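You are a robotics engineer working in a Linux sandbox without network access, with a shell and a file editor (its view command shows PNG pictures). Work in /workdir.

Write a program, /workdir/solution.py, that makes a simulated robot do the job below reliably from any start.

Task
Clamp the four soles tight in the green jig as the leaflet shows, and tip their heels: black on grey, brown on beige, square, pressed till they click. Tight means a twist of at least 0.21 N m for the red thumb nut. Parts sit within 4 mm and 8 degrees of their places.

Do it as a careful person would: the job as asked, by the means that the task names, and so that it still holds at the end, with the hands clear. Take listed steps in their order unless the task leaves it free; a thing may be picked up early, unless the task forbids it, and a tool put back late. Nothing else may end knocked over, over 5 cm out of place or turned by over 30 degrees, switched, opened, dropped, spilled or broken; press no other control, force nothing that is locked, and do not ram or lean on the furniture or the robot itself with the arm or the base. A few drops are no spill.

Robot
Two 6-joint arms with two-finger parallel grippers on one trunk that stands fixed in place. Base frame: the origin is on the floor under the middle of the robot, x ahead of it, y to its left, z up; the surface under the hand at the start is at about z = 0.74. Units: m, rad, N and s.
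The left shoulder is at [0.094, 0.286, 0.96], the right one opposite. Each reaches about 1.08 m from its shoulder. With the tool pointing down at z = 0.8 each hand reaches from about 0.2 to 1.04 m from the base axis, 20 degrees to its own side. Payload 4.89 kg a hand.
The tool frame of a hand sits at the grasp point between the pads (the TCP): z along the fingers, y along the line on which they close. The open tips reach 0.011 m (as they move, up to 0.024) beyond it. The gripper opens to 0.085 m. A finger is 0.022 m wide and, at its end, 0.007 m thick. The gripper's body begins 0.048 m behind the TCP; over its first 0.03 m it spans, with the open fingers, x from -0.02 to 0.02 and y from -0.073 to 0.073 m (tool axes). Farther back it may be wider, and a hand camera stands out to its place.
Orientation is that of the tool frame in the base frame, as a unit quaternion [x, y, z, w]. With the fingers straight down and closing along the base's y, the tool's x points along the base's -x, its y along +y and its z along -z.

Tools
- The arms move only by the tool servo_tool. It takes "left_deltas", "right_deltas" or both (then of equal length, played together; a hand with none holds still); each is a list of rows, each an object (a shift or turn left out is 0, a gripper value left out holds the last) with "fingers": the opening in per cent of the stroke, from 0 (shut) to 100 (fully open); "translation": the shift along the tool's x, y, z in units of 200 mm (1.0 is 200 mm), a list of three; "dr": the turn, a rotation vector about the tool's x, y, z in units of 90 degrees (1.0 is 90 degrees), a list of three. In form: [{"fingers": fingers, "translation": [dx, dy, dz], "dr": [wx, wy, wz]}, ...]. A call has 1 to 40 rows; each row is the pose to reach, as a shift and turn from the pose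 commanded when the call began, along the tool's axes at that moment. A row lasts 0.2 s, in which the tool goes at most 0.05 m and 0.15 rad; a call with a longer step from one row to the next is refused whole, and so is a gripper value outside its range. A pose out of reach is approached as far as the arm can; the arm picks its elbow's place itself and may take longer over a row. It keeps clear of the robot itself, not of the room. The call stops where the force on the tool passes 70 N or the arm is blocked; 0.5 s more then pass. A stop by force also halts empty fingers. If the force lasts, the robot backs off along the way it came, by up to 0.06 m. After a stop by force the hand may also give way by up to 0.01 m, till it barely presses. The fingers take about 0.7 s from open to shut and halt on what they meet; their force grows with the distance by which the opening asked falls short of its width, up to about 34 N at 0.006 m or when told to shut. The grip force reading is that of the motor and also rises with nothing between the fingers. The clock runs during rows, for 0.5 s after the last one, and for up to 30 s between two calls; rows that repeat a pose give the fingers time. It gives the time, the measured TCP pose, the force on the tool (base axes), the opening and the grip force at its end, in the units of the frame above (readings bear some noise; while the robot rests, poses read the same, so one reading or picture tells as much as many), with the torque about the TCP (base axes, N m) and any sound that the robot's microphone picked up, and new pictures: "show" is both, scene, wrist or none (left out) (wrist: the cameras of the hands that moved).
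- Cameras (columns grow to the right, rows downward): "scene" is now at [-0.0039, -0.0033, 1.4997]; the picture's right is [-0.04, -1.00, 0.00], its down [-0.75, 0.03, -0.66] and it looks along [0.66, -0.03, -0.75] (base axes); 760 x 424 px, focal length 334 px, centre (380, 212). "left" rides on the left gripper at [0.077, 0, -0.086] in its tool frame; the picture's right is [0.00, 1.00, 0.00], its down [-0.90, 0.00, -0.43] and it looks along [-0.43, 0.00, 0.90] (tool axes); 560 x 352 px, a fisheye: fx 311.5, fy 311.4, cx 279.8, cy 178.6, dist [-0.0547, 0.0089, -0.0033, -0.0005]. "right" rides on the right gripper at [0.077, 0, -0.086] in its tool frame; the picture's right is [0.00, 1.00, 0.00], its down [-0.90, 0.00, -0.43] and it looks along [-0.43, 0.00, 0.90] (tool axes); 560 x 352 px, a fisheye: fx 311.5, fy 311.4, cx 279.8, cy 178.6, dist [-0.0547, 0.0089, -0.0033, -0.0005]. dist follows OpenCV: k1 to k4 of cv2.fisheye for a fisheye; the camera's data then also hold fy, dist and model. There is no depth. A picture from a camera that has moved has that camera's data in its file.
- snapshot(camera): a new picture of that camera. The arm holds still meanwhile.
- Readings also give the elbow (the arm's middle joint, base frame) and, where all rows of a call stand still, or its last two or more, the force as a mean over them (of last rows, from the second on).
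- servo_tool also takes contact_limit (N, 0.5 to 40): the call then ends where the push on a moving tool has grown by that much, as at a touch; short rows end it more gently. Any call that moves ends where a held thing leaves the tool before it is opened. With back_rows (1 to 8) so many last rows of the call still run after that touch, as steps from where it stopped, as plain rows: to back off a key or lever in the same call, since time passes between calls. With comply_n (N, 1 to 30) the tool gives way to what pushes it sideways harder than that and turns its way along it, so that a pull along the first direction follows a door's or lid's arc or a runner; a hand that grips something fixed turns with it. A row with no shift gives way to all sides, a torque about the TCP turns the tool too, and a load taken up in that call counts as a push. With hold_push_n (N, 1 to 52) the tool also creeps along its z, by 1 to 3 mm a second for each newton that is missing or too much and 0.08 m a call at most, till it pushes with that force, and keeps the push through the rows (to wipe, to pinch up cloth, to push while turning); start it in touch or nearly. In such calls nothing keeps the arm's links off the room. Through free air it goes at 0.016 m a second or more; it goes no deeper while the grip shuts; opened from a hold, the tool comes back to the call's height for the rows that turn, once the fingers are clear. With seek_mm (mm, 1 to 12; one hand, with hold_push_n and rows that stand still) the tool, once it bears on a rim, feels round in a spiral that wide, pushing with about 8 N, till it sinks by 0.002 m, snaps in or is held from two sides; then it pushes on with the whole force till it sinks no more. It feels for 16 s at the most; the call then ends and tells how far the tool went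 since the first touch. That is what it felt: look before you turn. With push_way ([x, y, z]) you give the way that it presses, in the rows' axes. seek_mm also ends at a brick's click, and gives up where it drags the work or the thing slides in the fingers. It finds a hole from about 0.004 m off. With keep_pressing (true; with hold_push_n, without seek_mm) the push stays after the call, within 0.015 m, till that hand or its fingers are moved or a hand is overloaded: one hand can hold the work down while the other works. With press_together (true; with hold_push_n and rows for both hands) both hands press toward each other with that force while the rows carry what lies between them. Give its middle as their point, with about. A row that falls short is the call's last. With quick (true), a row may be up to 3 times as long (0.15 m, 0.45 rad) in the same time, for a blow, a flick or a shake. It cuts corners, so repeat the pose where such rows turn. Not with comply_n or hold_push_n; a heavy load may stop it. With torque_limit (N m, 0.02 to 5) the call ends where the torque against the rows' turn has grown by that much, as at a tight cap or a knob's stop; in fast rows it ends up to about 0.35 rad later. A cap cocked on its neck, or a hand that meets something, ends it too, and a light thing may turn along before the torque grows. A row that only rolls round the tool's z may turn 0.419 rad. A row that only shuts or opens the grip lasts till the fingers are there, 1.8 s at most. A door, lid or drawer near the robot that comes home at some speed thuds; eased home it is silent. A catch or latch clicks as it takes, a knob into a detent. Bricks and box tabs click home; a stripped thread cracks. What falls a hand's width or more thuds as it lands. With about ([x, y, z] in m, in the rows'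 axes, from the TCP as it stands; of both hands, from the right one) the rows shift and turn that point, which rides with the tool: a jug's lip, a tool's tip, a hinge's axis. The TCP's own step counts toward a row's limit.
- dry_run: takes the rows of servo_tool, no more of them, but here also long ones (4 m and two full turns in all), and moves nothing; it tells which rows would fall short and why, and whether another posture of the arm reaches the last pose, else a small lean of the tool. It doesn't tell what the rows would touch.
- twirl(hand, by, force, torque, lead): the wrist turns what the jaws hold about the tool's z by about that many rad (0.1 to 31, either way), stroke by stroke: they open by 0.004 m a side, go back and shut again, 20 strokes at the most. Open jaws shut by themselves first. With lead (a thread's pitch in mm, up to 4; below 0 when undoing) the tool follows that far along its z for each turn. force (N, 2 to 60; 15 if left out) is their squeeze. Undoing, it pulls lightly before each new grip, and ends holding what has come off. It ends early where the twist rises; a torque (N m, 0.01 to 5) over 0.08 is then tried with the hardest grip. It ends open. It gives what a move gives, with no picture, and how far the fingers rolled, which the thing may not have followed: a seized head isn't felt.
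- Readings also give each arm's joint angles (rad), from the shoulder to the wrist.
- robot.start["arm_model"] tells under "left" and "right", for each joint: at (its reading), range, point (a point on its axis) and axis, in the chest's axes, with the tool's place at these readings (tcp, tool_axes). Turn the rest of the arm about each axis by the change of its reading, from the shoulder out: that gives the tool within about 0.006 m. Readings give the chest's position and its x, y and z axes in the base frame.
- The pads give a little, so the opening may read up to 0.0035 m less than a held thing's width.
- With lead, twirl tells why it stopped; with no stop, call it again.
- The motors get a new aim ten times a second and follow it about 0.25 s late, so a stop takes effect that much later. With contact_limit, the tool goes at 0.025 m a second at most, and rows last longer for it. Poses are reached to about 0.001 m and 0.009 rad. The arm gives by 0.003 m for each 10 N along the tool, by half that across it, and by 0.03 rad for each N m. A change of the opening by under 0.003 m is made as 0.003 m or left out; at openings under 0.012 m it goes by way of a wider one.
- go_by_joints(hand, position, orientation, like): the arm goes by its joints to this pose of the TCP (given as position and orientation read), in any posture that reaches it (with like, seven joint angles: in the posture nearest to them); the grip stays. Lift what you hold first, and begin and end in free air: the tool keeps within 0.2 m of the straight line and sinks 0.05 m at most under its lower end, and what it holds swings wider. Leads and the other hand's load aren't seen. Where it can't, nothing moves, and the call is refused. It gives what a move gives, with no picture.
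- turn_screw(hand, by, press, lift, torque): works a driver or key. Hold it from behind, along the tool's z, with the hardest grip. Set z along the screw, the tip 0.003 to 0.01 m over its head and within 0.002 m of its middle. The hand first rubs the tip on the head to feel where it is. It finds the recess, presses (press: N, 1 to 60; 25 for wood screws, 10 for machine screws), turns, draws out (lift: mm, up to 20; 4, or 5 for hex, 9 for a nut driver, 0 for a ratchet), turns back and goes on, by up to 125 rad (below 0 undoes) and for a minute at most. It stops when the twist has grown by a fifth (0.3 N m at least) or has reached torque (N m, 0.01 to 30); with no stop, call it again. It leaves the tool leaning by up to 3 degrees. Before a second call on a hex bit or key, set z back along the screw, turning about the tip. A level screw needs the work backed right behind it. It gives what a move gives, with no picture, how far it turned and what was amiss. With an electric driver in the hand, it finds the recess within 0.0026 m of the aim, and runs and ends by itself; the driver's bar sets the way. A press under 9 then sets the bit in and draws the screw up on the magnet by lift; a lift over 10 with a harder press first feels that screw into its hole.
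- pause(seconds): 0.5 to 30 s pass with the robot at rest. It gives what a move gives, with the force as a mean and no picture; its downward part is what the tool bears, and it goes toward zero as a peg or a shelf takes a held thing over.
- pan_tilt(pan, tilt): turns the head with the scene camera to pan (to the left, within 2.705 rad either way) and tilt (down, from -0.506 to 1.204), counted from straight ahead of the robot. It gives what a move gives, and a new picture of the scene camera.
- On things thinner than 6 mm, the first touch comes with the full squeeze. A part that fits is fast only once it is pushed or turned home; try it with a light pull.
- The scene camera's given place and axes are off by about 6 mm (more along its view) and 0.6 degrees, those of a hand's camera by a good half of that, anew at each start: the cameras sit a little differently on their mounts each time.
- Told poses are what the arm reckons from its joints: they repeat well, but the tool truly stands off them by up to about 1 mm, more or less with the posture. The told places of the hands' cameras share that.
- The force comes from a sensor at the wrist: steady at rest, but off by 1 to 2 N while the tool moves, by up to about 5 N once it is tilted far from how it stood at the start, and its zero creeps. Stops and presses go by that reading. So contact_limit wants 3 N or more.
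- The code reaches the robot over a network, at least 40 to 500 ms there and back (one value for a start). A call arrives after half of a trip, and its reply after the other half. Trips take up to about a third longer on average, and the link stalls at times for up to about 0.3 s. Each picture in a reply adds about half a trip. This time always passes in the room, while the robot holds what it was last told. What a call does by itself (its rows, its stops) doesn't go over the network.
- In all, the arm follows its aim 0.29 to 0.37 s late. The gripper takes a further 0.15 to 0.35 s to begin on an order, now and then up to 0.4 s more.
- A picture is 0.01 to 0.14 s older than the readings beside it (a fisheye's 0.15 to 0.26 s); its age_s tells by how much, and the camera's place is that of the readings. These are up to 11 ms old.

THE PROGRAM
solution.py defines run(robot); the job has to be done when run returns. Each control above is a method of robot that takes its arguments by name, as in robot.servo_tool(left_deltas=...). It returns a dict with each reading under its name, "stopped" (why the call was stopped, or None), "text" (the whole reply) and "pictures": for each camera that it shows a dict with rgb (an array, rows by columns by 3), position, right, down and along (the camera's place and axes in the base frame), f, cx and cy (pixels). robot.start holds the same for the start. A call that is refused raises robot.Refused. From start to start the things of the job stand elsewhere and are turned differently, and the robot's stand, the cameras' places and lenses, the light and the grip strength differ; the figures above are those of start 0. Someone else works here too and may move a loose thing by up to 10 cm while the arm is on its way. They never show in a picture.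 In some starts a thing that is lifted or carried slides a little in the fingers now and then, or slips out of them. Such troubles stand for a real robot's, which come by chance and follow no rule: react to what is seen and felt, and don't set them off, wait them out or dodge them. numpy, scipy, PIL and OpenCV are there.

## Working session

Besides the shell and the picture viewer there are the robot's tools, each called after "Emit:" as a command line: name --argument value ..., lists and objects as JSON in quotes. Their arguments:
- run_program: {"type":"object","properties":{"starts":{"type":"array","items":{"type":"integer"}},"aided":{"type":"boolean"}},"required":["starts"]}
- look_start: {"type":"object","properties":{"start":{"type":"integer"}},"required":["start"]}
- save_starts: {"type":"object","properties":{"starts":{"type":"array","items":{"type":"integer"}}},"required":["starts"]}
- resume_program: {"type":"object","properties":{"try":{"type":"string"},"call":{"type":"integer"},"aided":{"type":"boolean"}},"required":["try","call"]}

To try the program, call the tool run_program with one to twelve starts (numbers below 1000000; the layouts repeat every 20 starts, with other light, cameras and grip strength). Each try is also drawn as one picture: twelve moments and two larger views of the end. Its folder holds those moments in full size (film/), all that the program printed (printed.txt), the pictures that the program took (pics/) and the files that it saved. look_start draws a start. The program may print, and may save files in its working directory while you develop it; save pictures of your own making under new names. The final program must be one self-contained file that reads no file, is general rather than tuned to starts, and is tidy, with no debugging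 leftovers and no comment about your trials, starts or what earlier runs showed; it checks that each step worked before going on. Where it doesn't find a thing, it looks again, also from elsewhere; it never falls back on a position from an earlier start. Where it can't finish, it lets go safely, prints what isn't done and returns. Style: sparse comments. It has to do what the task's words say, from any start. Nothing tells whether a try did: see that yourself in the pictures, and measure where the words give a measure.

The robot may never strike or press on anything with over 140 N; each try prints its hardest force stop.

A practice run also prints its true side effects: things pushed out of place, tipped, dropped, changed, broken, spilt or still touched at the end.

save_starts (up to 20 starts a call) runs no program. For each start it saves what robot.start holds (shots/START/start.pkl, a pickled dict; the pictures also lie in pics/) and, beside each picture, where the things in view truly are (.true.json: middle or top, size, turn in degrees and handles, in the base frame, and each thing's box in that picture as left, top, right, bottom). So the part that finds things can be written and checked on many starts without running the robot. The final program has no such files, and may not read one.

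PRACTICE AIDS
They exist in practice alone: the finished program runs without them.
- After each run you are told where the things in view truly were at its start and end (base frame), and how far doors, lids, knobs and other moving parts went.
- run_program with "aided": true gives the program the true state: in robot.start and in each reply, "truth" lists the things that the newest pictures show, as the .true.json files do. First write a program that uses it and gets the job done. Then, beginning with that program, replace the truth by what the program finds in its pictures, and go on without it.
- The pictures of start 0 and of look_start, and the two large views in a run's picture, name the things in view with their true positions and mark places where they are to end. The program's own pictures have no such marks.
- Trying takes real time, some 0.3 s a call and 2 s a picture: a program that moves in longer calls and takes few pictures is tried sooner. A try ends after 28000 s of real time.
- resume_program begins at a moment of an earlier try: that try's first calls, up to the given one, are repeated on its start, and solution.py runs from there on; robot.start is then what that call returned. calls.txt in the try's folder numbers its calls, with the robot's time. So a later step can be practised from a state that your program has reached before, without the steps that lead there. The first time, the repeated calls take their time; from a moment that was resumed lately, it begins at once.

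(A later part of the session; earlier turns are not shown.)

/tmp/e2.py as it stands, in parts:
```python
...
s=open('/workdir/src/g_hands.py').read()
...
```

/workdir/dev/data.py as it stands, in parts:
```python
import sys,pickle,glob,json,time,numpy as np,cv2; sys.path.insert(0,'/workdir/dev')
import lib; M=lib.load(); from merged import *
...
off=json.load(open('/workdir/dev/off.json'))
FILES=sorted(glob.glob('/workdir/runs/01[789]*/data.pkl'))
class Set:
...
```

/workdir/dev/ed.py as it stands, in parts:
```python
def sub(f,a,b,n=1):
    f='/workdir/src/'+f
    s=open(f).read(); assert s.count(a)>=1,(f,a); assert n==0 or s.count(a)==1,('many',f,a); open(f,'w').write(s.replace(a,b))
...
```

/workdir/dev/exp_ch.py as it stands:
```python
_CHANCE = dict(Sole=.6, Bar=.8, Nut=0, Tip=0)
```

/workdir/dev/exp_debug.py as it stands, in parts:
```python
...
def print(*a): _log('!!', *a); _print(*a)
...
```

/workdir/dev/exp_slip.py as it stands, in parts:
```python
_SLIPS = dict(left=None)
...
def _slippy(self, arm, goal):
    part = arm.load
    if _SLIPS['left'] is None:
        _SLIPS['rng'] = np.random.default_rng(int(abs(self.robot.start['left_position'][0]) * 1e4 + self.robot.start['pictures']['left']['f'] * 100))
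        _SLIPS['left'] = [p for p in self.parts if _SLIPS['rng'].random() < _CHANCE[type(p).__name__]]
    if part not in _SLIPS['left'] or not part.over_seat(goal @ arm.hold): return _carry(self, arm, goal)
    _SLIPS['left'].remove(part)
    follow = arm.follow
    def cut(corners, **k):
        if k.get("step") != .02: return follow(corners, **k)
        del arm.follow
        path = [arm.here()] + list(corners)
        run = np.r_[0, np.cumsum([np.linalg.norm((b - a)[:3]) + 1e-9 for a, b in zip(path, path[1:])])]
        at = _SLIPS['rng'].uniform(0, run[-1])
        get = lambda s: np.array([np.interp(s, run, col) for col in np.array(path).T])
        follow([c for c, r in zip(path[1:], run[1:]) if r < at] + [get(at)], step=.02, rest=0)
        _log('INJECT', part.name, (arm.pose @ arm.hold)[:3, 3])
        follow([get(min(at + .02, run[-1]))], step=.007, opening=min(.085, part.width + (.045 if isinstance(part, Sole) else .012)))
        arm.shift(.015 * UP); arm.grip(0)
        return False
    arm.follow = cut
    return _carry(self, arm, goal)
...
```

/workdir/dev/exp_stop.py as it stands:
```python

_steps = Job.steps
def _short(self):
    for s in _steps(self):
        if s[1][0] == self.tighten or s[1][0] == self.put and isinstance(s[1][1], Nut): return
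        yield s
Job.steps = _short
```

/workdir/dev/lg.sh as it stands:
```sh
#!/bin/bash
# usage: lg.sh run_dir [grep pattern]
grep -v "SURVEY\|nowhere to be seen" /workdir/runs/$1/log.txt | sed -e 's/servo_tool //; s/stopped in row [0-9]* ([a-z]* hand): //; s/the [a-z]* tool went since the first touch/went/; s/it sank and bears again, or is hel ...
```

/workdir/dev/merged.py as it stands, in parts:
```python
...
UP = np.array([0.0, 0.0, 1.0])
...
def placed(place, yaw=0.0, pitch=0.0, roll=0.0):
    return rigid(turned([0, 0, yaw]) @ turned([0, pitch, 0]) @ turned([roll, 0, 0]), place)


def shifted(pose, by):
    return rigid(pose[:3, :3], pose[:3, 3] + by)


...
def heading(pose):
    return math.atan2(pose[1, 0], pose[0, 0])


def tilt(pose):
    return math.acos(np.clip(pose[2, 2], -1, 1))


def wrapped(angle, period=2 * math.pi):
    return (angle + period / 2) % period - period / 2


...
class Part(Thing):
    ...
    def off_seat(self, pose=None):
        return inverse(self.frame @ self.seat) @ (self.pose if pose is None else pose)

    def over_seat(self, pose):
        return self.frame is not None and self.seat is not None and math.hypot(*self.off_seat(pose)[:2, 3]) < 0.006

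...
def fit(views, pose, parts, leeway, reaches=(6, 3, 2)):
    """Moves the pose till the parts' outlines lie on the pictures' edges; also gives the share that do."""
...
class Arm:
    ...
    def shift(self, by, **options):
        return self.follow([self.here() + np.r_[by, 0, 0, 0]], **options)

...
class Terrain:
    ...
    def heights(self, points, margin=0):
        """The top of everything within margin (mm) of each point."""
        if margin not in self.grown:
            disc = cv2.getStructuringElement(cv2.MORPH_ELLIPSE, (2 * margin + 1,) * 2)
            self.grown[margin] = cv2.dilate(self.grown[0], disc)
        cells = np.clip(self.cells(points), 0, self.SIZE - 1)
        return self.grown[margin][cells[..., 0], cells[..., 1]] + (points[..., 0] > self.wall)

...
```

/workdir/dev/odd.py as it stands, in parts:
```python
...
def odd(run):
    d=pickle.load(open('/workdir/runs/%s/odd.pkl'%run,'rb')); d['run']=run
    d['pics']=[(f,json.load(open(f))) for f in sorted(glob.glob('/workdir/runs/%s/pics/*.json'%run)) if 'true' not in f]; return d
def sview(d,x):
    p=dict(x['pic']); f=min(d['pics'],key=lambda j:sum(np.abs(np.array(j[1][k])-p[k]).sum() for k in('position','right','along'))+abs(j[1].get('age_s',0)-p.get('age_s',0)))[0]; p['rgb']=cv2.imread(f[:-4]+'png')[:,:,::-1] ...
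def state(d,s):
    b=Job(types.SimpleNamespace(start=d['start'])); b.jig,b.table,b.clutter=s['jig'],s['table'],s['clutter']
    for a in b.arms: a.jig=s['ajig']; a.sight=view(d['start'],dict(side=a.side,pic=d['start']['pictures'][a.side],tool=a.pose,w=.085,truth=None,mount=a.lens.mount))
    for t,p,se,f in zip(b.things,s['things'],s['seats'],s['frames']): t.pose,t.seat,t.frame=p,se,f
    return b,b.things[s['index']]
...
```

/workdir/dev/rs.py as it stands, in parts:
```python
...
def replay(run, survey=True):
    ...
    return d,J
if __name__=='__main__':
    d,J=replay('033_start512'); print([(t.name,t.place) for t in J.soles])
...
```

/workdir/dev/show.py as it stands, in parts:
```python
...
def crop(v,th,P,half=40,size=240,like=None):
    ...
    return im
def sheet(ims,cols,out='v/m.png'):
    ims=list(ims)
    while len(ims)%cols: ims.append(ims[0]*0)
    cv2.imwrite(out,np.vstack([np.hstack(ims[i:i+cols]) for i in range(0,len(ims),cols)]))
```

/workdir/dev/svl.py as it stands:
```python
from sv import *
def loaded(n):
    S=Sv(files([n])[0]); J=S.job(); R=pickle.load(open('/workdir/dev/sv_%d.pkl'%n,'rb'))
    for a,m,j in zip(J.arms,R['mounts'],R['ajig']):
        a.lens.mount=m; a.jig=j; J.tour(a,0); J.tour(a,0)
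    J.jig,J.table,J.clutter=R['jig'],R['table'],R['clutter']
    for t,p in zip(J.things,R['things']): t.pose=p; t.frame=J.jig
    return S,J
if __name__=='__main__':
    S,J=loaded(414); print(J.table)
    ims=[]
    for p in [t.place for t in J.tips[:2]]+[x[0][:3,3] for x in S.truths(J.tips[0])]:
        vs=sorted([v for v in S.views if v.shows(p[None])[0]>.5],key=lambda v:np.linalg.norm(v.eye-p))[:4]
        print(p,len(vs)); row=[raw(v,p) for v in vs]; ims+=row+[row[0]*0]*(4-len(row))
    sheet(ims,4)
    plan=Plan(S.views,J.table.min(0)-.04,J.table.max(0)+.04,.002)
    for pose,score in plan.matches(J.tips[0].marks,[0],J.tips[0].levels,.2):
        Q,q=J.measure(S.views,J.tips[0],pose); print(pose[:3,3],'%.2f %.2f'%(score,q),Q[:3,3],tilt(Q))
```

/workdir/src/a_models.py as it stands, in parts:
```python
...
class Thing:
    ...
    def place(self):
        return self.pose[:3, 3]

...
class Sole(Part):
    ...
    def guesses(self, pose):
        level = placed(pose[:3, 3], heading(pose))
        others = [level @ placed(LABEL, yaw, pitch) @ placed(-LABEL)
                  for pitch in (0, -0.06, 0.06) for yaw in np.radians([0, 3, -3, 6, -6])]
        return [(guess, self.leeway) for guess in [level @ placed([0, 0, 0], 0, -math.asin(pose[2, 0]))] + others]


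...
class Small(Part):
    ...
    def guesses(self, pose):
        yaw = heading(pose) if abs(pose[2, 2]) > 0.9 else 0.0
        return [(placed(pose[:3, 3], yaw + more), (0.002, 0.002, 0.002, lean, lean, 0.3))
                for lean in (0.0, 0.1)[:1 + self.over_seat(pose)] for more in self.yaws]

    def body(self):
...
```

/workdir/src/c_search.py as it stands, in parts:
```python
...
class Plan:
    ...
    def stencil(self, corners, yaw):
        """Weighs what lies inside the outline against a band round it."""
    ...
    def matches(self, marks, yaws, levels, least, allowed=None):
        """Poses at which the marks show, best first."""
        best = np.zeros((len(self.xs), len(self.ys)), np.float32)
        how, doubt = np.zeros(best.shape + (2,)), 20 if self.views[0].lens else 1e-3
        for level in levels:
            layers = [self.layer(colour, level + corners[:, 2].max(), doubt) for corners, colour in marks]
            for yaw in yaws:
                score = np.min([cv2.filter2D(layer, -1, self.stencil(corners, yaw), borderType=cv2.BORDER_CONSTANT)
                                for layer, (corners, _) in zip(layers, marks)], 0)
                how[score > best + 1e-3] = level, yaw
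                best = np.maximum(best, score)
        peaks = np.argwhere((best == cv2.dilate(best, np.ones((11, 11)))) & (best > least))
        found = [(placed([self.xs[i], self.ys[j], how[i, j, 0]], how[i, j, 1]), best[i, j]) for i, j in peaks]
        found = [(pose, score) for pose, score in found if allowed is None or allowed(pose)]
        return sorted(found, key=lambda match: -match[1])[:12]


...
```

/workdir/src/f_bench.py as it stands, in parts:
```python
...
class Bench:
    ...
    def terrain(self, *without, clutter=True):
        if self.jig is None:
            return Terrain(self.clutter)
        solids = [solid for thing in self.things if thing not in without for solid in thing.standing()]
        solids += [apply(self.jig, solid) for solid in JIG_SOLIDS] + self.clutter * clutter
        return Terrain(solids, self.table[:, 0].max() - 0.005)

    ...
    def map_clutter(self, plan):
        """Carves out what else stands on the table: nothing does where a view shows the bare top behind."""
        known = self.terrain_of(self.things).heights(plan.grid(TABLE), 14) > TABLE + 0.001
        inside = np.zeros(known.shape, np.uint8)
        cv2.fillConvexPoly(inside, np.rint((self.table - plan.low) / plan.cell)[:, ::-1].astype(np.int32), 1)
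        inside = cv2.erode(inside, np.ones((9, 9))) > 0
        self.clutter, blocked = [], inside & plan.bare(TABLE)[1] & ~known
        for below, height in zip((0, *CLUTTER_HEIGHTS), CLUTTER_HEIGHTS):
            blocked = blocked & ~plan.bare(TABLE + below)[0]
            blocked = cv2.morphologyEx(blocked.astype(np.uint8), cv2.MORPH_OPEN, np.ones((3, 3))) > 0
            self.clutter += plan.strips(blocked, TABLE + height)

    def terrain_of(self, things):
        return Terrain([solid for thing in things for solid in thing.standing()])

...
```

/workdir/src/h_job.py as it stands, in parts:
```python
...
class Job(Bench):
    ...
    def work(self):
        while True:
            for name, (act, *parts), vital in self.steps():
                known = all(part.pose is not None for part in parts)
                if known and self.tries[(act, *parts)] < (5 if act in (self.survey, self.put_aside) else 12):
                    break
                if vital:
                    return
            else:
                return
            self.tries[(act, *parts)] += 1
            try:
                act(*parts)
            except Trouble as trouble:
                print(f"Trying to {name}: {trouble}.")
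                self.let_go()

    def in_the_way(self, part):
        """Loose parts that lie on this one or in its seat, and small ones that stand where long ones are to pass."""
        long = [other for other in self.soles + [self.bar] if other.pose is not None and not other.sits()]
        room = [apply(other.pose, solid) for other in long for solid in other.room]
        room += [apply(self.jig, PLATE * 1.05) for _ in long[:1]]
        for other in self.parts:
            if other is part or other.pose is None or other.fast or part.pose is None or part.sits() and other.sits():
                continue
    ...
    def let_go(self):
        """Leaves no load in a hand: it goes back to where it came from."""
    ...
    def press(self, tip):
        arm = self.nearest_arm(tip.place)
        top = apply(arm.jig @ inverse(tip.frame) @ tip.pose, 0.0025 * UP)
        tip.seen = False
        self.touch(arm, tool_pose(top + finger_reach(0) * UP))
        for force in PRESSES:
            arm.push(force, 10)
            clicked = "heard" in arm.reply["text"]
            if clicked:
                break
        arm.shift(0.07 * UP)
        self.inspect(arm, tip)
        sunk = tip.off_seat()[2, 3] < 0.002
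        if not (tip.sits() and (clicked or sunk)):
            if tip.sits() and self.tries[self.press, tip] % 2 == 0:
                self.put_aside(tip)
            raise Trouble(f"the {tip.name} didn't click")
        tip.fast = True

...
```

View /workdir/v/m.png

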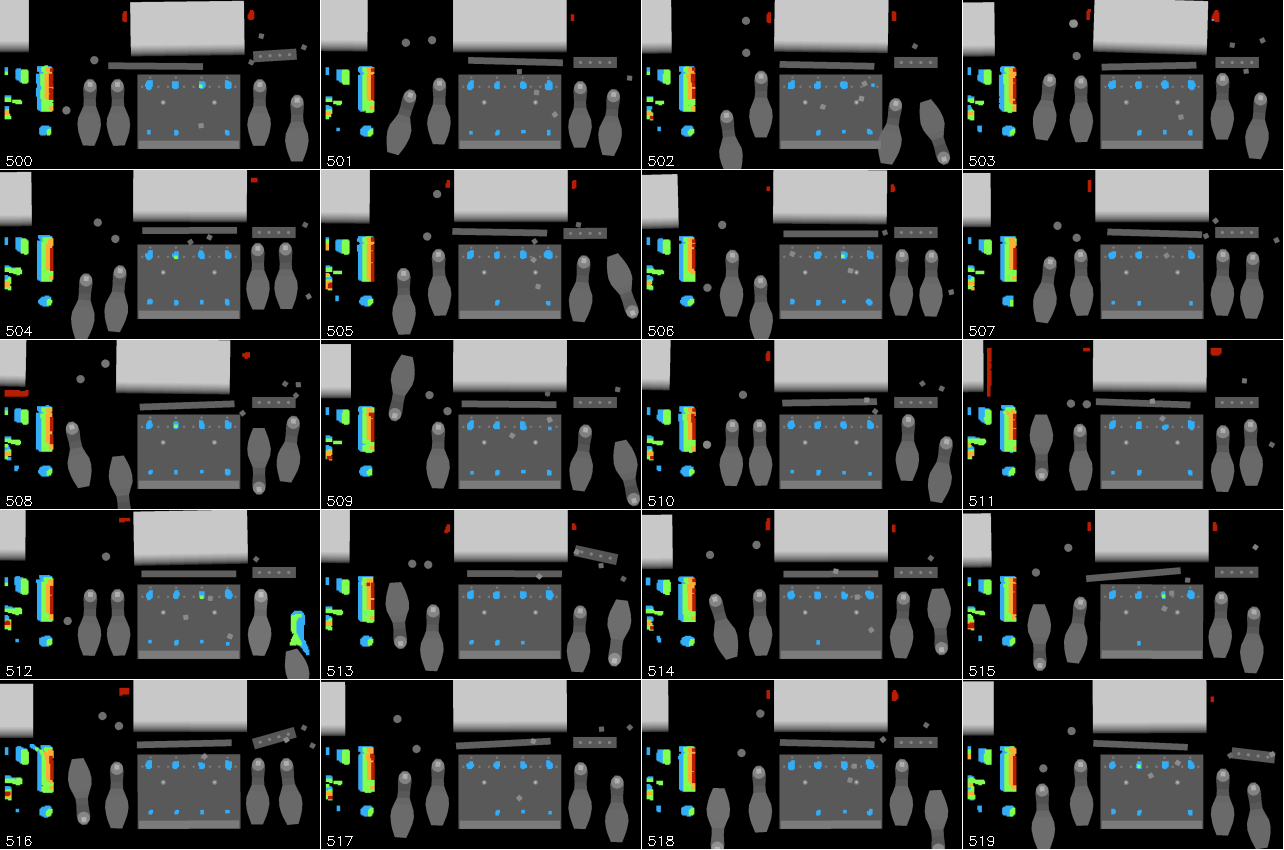

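```bash
cd /workdir && export OMP_NUM_THREADS=1 OPENBLAS_NUM_THREADS=1 && sed -i "s#out='v/m.png'#out='/workdir/v/m.png'#" dev/show.py && cat > /tmp/e4.py <<'EOF'
import sys; sys.path.insert(0,'/workdir/dev')
from ed import *
sub('c_search.py', """                score = np.min([cv2.filter2D(layer, -1, self.stencil(corners, yaw), borderType=cv2.BORDER_CONSTANT)
                                for layer, (corners, _) in zip(layers, marks)], 0)
""", """                scores = [cv2.filter2D(layer, -1, self.stencil(corners, yaw), borderType=cv2.BORDER_CONSTANT)
                          for layer, (corners, _) in zip(layers, marks)]
                score = 1 / np.mean(1 / np.maximum(scores, 1e-3), 0)
""")
sub('a_models.py', "np.radians([0, 3, -3, 6, -6])]", "np.radians([0, 3, -3, 6, -6, 9, -9])]")
sub('f_bench.py', "known = self.terrain_of(self.things).heights(", "known = self.terrain(clutter=False).heights(")
sub('h_job.py', """            self.tries[(act, *parts)] += 1
            try:
                act(*parts)
            except Trouble as trouble:
                print(f"Trying to {name}: {trouble}.")
                self.let_go()
""", """            self.tries[(act, *parts)] += 1
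            done = self.attempt(name, act, *parts)
            if not done and parts and self.tries[(act, *parts)] % 4 == 3:
                self.attempt("look the table over", self.survey)

    def attempt(self, name, act, *parts):
        try:
            act(*parts)
        except Trouble as trouble:
            print(f"Trying to {name}: {trouble}.")
            self.let_go()
            return False
        return True
""")
EOF
python3 /tmp/e4.py && dev/build.sh exp_debug.py && cd dev && head -5 data.py && cat > rsb.py <<'EOF'
# survey benchmark on the pictures of whole runs; compares with where the run later saw each thing
from rs import *
import multiprocessing as mp
def one(run):
    cv2.setNumThreads(1); t0=time.time()
    try: d,J=replay(run)
    except Exception as e: return run+' '+repr(e)
    out=[]
    for i,t in enumerate(J.things):
        if t.pose is None: out.append(t.name+' MISSING'); continue
        first=[[s for s in d['shots'] if s['index']==k and s['q']>t.support][:1] for k,o in enumerate(J.things) if o.name==t.name]
        first=[f[0] for f in first if f]
        if first:
            e=min(np.linalg.norm(s['pose'][:3,3]-t.place) for s in first)
            if e>.005: out.append('%s at %s off %.0f'%(t.name,t.place.round(3),e*1000))
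    pickle.dump(dict(clutter=J.clutter,table=J.table,jig=J.jig,things=[(t.name,t.pose) for t in J.things]),open('/workdir/runs/%s/map0.pkl'%run,'wb'))
    return '%s %.0fs %s'%(run,time.time()-t0,out)
if __name__=='__main__':
    runs=[r.split('/')[-1] for p in sys.argv[1:] for r in sorted(glob.glob('/workdir/runs/'+p))]
    with mp.Pool(2) as p:
        for r in p.imap(one,runs): print(r,flush=True)
EOF
timeout 570 python3 rsb.py '033_*' '030_*'
```

```text
import sys,pickle,glob,json,time,numpy as np,cv2; sys.path.insert(0,'/workdir/dev')
import lib; M=lib.load(); from merged import *
from mont import mont
np.set_printoptions(precision=2,suppress=True,linewidth=200)
off=json.load(open('/workdir/dev/off.json'))
033_start510 45s ['red nut at [0.65 0.41 0.76] off 8']
033_start511 47s []
033_start512 45s ['brown tip at [ 0.95 -0.1   0.76] off 302']
033_start513 54s []
033_start514 35s ['black tip at [ 0.59 -0.2   0.77] off 57']
033_start515 39s ['brown tip at [ 0.9  -0.53  0.76] off 8']
033_start516 38s []
033_start517 35s ['clamp bar at [0.8  0.07 0.75] off 14']
033_start518 45s []
033_start519 36s []
030_start500 37s ['brown tip at [ 0.9  -0.27  0.75] off 401']
030_start501 37s []
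030_start502 36s []
030_start503 36s []
030_start504 47s []
030_start505 41s []
030_start506 36s []
030_start507 42s []
030_start508 34s []
030_start509 44s ['black tip at [ 0.84 -0.19  0.74] off 6']
```

```bash
cd /workdir && sed -i 's/sed -e /sed -e "s,stops so far: [0-9]*\\, the hardest at [0-9]* N|\\?,," -e /' dev/lg.sh && dev/lg.sh 033_start517 "bar"; echo; for s in 514 515; do echo == $s; dev/lg.sh 033_start$s "tip\|found\|left the\|push\|DRAG" 150 | grep -v "PUT\|PRESS\|{'push': [2345]0}" | awk '/left the|wasn/{c=14} c>0{print; c--}'; done; echo; cat runs/03[03]_*/log.txt | grep -c "seek_mm"; cat runs/03[03]_*/log.txt | grep -o "hold_push_n': [0-9]*.*heard: [a-z]*" | sed 's/}.*heard//' | sort | uniq -c
```

```text
[139 429s] PUT clamp bar [0.8009 0.0741 0.7467] cpu 64
[142 443s] saw clamp bar q0.16 [0.8023 0.085 0.7472] yaw 94 tilt 0.5 moved 11.0 
[142 443s] SEEK clamp bar [0.8009 0.0741 0.7467]
[147 466s] saw clamp bar q0.99 [0.7872 0.0695 0.7468] yaw 94 tilt 0.1 moved 0.3 
[161 498s] saw clamp bar q0.98 [0.6575 0.0498 0.7727] yaw 90 tilt 0.2 moved 0.1 seat [-0.2 -0.6 -0.3] -0.2 

== 514
[314 1293s] {} right [0.7039 -0.2725 0.8116] F [-0.7, -1.1, 1.4] w 0.0 the held thing left the tool
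[315 1294s] SEEK black tip [0.7238 -0.2724 0.7952]
[319 1308s] found [0.719 -0.2848 0.7476] tilt 56
[319 1308s] !! Trying to set a black tip on the right grey sole: the black tip slipped out.
[323 1327s] saw black tip q0.70 [0.719 -0.2848 0.7484] yaw 56 tilt 56.0 moved 0.8 
[334 1363s] saw black tip q0.87 [0.7235 -0.0021 0.806] yaw 91 tilt 0.0 moved 0.5 seat [-0.4 -0.4 5.3] 0.7 
[341 1379s] saw black tip q0.72 [0.7235 -0.0021 0.8015] yaw 94 tilt 13.7 moved 4.5 seat [-0.4 -0.4 0.7] 3.9 
[345 1394s] saw brown tip q0.80 [0.858 -0.4204 0.7542] yaw 55 tilt 0.0 moved 0.4 
[361 1429s] saw brown tip q0.79 [0.723 -0.0966 0.806] yaw 92 tilt 7.4 moved 0.7 seat [0.1 0.1 4.7] 1.7 
[368 1447s] saw brown tip q0.76 [0.723 -0.0965 0.8015] yaw 92 tilt 10.3 moved 4.5 seat [0.1 0.2 0.2] 2.0 
[372 1462s] saw brown tip q0.78 [0.3572 0.0999 0.7542] yaw 1 tilt 0.0 moved 0.6 
[381 1485s] {} right [0.6673 -0.2801 0.7869] F [-0.5, -0.7, 1.0] w 0.0 the held thing left the tool
[382 1486s] SEEK brown tip [0.6674 -0.28 0.7679]
[386 1499s] found [0.6378 -0.2824 0.7484] tilt 54
[386 1499s] !! Trying to set a brown tip on the right beige sole: the brown tip slipped out.
[390 1514s] saw brown tip q0.76 [0.6374 -0.2824 0.7496] yaw 8 tilt 54.2 moved 1.3 
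[404 1549s] saw brown tip q0.77 [0.725 -0.1929 0.8065] yaw 2 tilt 4.5 moved 0.9 seat [0.9 0.4 6.] 2.2 
[411 1567s] saw brown tip q0.81 [0.7247 -0.193 0.8003] yaw 1 tilt 12.6 moved 6.3 seat [0.5 0.3 -0.3] 0.6 
[412 1572s] !! The soles are clamped and the heels are tipped.
== 515
[30 146s] {} right [0.4515 -0.3797 0.7916] F [0.6, 0.1, 0.2] w 0.0 the held thing left the tool
[31 147s] SEEK black tip [0.4507 -0.3795 0.7727]
[35 160s] found [0.4367 -0.3733 0.7424] tilt 180
[35 160s] !! Trying to move the black tip aside: the black tip slipped out.
[37 172s] saw black tip q0.72 [0.7266 -0.223 0.7662] yaw 3 tilt 0.0 moved 1.2 
[41 182s] !! Trying to move the black tip aside: the black tip wasn't caught.
[44 192s] saw black tip q0.01 [0.7202 -0.2266 0.7574] yaw 115 tilt 63.0 moved 11.5 
[44 192s] SEEK black tip [0.7266 -0.223 0.7662]
[47 208s] found [0.6756 -0.1856 0.7544] tilt 180
[49 214s] saw black tip q0.74 [0.6754 -0.1852 0.7544] yaw -180 tilt 180.0 moved 0.4 
[95 344s] {'push': 10, 'seek_mm': 3} right [0.6508 -0.102 0.7806] F [-0.4, 1.5, 1.4] w 0.0351 went: [0.0034, 0.0008, -0.0041]|sank
[233 1039s] saw black tip q0.78 [0.4364 -0.3732 0.7424] yaw -15 tilt 180.0 moved 0.3 
[252 1099s] saw black tip q0.74 [0.3558 -0.1496 0.7493] yaw 0 tilt 90.0 moved 0.4 
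[266 1147s] {'push': 10, 'seek_mm': 3} left [0.7026 -0.0054 0.8215] F [0.5, -0.7, 1.3] w 0.0181 went: [-0.0024, 0.002, -0.0038]|sank
[271 1157s] saw black tip q0.78 [0.7217 -0.006 0.8058] yaw 1 tilt 12.6 moved 1.4 seat [-2.3 1.6 5.6] 1.0 
[282 1180s] saw black tip q0.74 [0.7224 -0.0059 0.8012] yaw 1 tilt 14.6 moved 4.6 seat [-1.6 1.7 1.] 1.3 
[287 1206s] saw black tip q0.71 [0.3513 -0.0059 0.7478] yaw 61 tilt 56.5 moved 10.4 
[294 1228s] {} right [0.647 0.0808 0.7943] F [-0.3, 0.2, 0.2] w 0.0 the held thing left the tool
[295 1229s] SEEK black tip [0.651 0.0819 0.7724]
[299 1242s] found [0.6781 0.1081 0.7424] tilt 180
[299 1242s] !! Trying to set a black tip on the right grey sole: the black tip slipped out.
[302 1260s] saw black tip q0.77 [0.6783 0.1081 0.7424] yaw -19 tilt 180.0 moved 0.2 
[323 1320s] saw black tip q0.76 [0.406 -0.002 0.748] yaw 90 tilt 90.0 moved 5.6 
[339 1371s] {'push': 10, 'seek_mm': 3} right [0.7235 -0.1263 0.8168] F [1.7, -0.2, 1.7] w 0.0181 went: [-0.0005, -0.002, -0.0041]|sank
[345 1382s] saw black tip q0.83 [0.7223 -0.1036 0.8053] yaw 92 tilt 0.0 moved 0.7 seat [-1.4 -0.8 5.] 2.7 
[356 1404s] saw black tip q0.72 [0.7225 -0.1026 0.8014] yaw 95 tilt 12.4 moved 4.0 seat [-1.3 0.1 1.1] 5.5 
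[360 1419s] saw brown tip q0.77 [0.9008 -0.5329 0.7542] yaw 56 tilt 0.0 moved 8.5 
[372 1452s] {'push': 10, 'seek_mm': 3} right [0.7207 -0.1972 0.826] F [0.3, -0.1, 1.8] w 0.0181 went: [-0.0025, -0.0005, -0.0028]|sank
[377 1462s] saw brown tip q0.81 [0.7217 -0.1969 0.806] yaw 93 tilt 10.4 moved 0.6 seat [-1.4 -0.2 5.4] 3.0 
[388 1484s] saw brown tip q0.78 [0.7224 -0.197 0.8005] yaw 92 tilt 12.2 moved 5.5 seat [-0.7 -0.4 -0.1] 2.1 
[392 1498s] saw brown tip q0.84 [0.776 -0.2821 0.7542] yaw -1 tilt 0.0 moved 1.2 

71
     35 hold_push_n': 20: snap
     37 hold_push_n': 30: snap
```

```bash
cd /workdir/dev && export OMP_NUM_THREADS=1 OPENBLAS_NUM_THREADS=1 && ls ../runs/033_start515 ../runs/033_start515/film; cat > t.py <<'EOF'
from odd import *
ims=[]; R=[]
for run in sorted(glob.glob('/workdir/runs/03[03]_*')):
    d=odd(run.split('/')[-1])
    for i in range(10,14):
        ss=[s for s in d['shots'] if s['index']==i]
        if len(ss)<2: continue
        s=ss[-1]; b,th=state(d,s); th.frame=s['frames'][i]
        if not th.over_seat(s['pose']): continue
        vs=[sview(d,x) for x in s['views']]; row=[]
        def rep(P,q): o=th.off_seat(P); return [*(o[:3,3]*1000),wrapped(np.degrees(heading(o)),90),np.degrees(tilt(o)),q]
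        row+=rep(ss[-2]['pose'],ss[-2]['q'])[2:]; row+=rep(s['pose'],s['q'])
        lv=placed(s['pose'][:3,3],heading(s['pose']))
        P,q=fit(vs,lv,th.parts,(.002,.002,.002,0,0,.3)); row+=rep(P,q); R.append(row+[i<12])
        if len(ims)<16 and i in(10,13): ims+=[crop(v,th,P,40,300) for v in vs]
R=np.array(R); print(len(R))
for m in (R[:,-1]>0,R[:,-1]==0):
    for f in (np.mean,np.std,np.min,np.max): print(f.__name__,f(R[m],0))
sheet(ims,4)
EOF
python3 t.py
```

```text
../runs/033_start515:
calls.txt
film
film.png
log.txt
map0.pkl
map1.pkl
odd.pkl
pics
printed.txt
solution.py

../runs/033_start515/film:
00_0s.png
01_41s.png
02_82s.png
03_169s.png
04_245s.png
05_344s.png
06_481s.png
07_701s.png
08_995s.png
09_1165s.png
10_1362s.png
11_1552s.png
72
mean [ 5.34  0.79  4.45  0.81 -0.66  0.01  0.62  1.64  9.88  0.74 -0.33 -0.02 -0.21  0.5   0.28  0.68  1.  ]
std [0.91 1.23 4.5  0.06 0.7  1.08 0.61 1.25 4.48 0.03 0.69 1.07 0.53 0.77 0.17 0.03 0.  ]
min [ 3.49 -1.62  0.05  0.67 -1.7  -1.81 -0.97 -0.35  0.06  0.66 -1.51 -1.71 -1.34 -0.89  0.04  0.62  1.  ]
max [ 7.    3.75 12.59  0.94  1.05  1.99  1.77  5.52 14.56  0.79  1.46  1.94  0.71  3.43  0.63  0.75  1.  ]
mean [ 5.13  0.46  1.71  0.82 -0.27  0.08 -0.37  0.72  5.12  0.78 -0.17  0.06 -0.66  0.06  0.34  0.75  0.  ]
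std [1.11 0.78 2.6  0.04 0.62 0.73 0.53 0.86 5.6  0.03 0.6  0.72 0.51 0.43 0.17 0.05 0.  ]
min [ 2.23 -1.24  0.01  0.74 -1.71 -1.64 -2.02 -0.5   0.04  0.68 -1.42 -1.65 -1.93 -1.09  0.01  0.63  0.  ]
max [ 7.56  2.95 10.33  0.89  0.61  1.8   0.91  2.97 15.55  0.83  0.83  1.79  0.3   1.07  0.6   0.83  0.  ]
```

View /workdir/v/m.png

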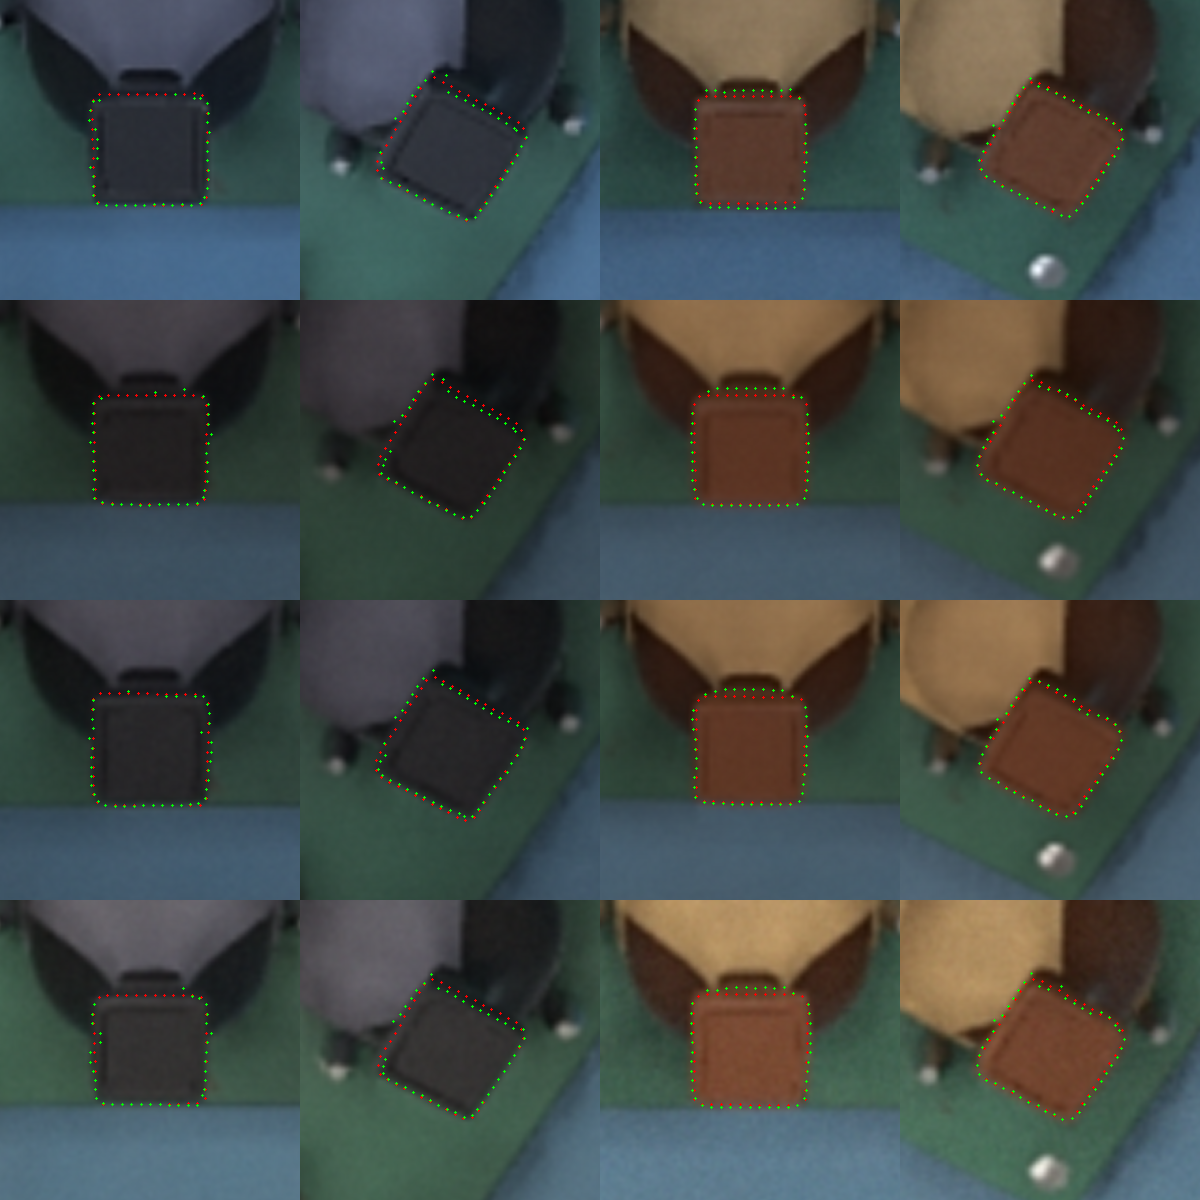

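```bash
cd /workdir && cat > /tmp/e5.py <<'EOF'
import sys; sys.path.insert(0,'/workdir/dev')
from ed import *
sub('a_models.py', """        return [(placed(pose[:3, 3], yaw + more), (0.002, 0.002, 0.002, lean, lean, 0.3))
                for lean in (0.0, 0.1)[:1 + self.over_seat(pose)] for more in self.yaws]
""", """        leans = (0.0, 0.1) if self.over_seat(pose) and self.off_seat(pose)[2, 3] > 0.002 else (0.0,)
        return [(placed(pose[:3, 3], yaw + more), (0.002, 0.002, 0.002, lean, lean, 0.3)) for lean in leans for more in self.yaws]
""")
sub('h_job.py', """            if clicked:
                break
        arm.shift(0.07 * UP)
""", """            if clicked:
                tip.pose = shifted(tip.pose, -tip.off_seat()[2, 3] * UP)
                break
        arm.shift(0.07 * UP)
""")
EOF
python3 /tmp/e5.py && python3 - <<'EOF'
s=open('/workdir/dev/exp_slip.py').read()
s=s.replace("""        at = _SLIPS['rng'].uniform(0, run[-1])
""","""        weight = (np.array(path)[:, 2] - min(p[2] for p in path) + .004) ** _HIGH
        at = run[_SLIPS['rng'].choice(len(run), p=weight / weight.sum())]
""").replace("_SLIPS['left'] = [p for p in self.parts if _SLIPS['rng'].random() < _CHANCE[type(p).__name__]]","_SLIPS['left'] = [p for p in self.parts for k in range(3) if _SLIPS['rng'].random() < _CHANCE[type(p).__name__] - k]")
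open('/workdir/dev/exp_slip.py','w').write(s)
open('/workdir/dev/exp_ch.py','w').write("\n_CHANCE = dict(Sole=.3, Bar=3, Nut=0, Tip=0); _HIGH = 1\n")
EOF
cp -r src bak/src_034; dev/build.sh exp_debug.py exp_ch.py exp_slip.py exp_stop.py
```

```text
(no output)
```

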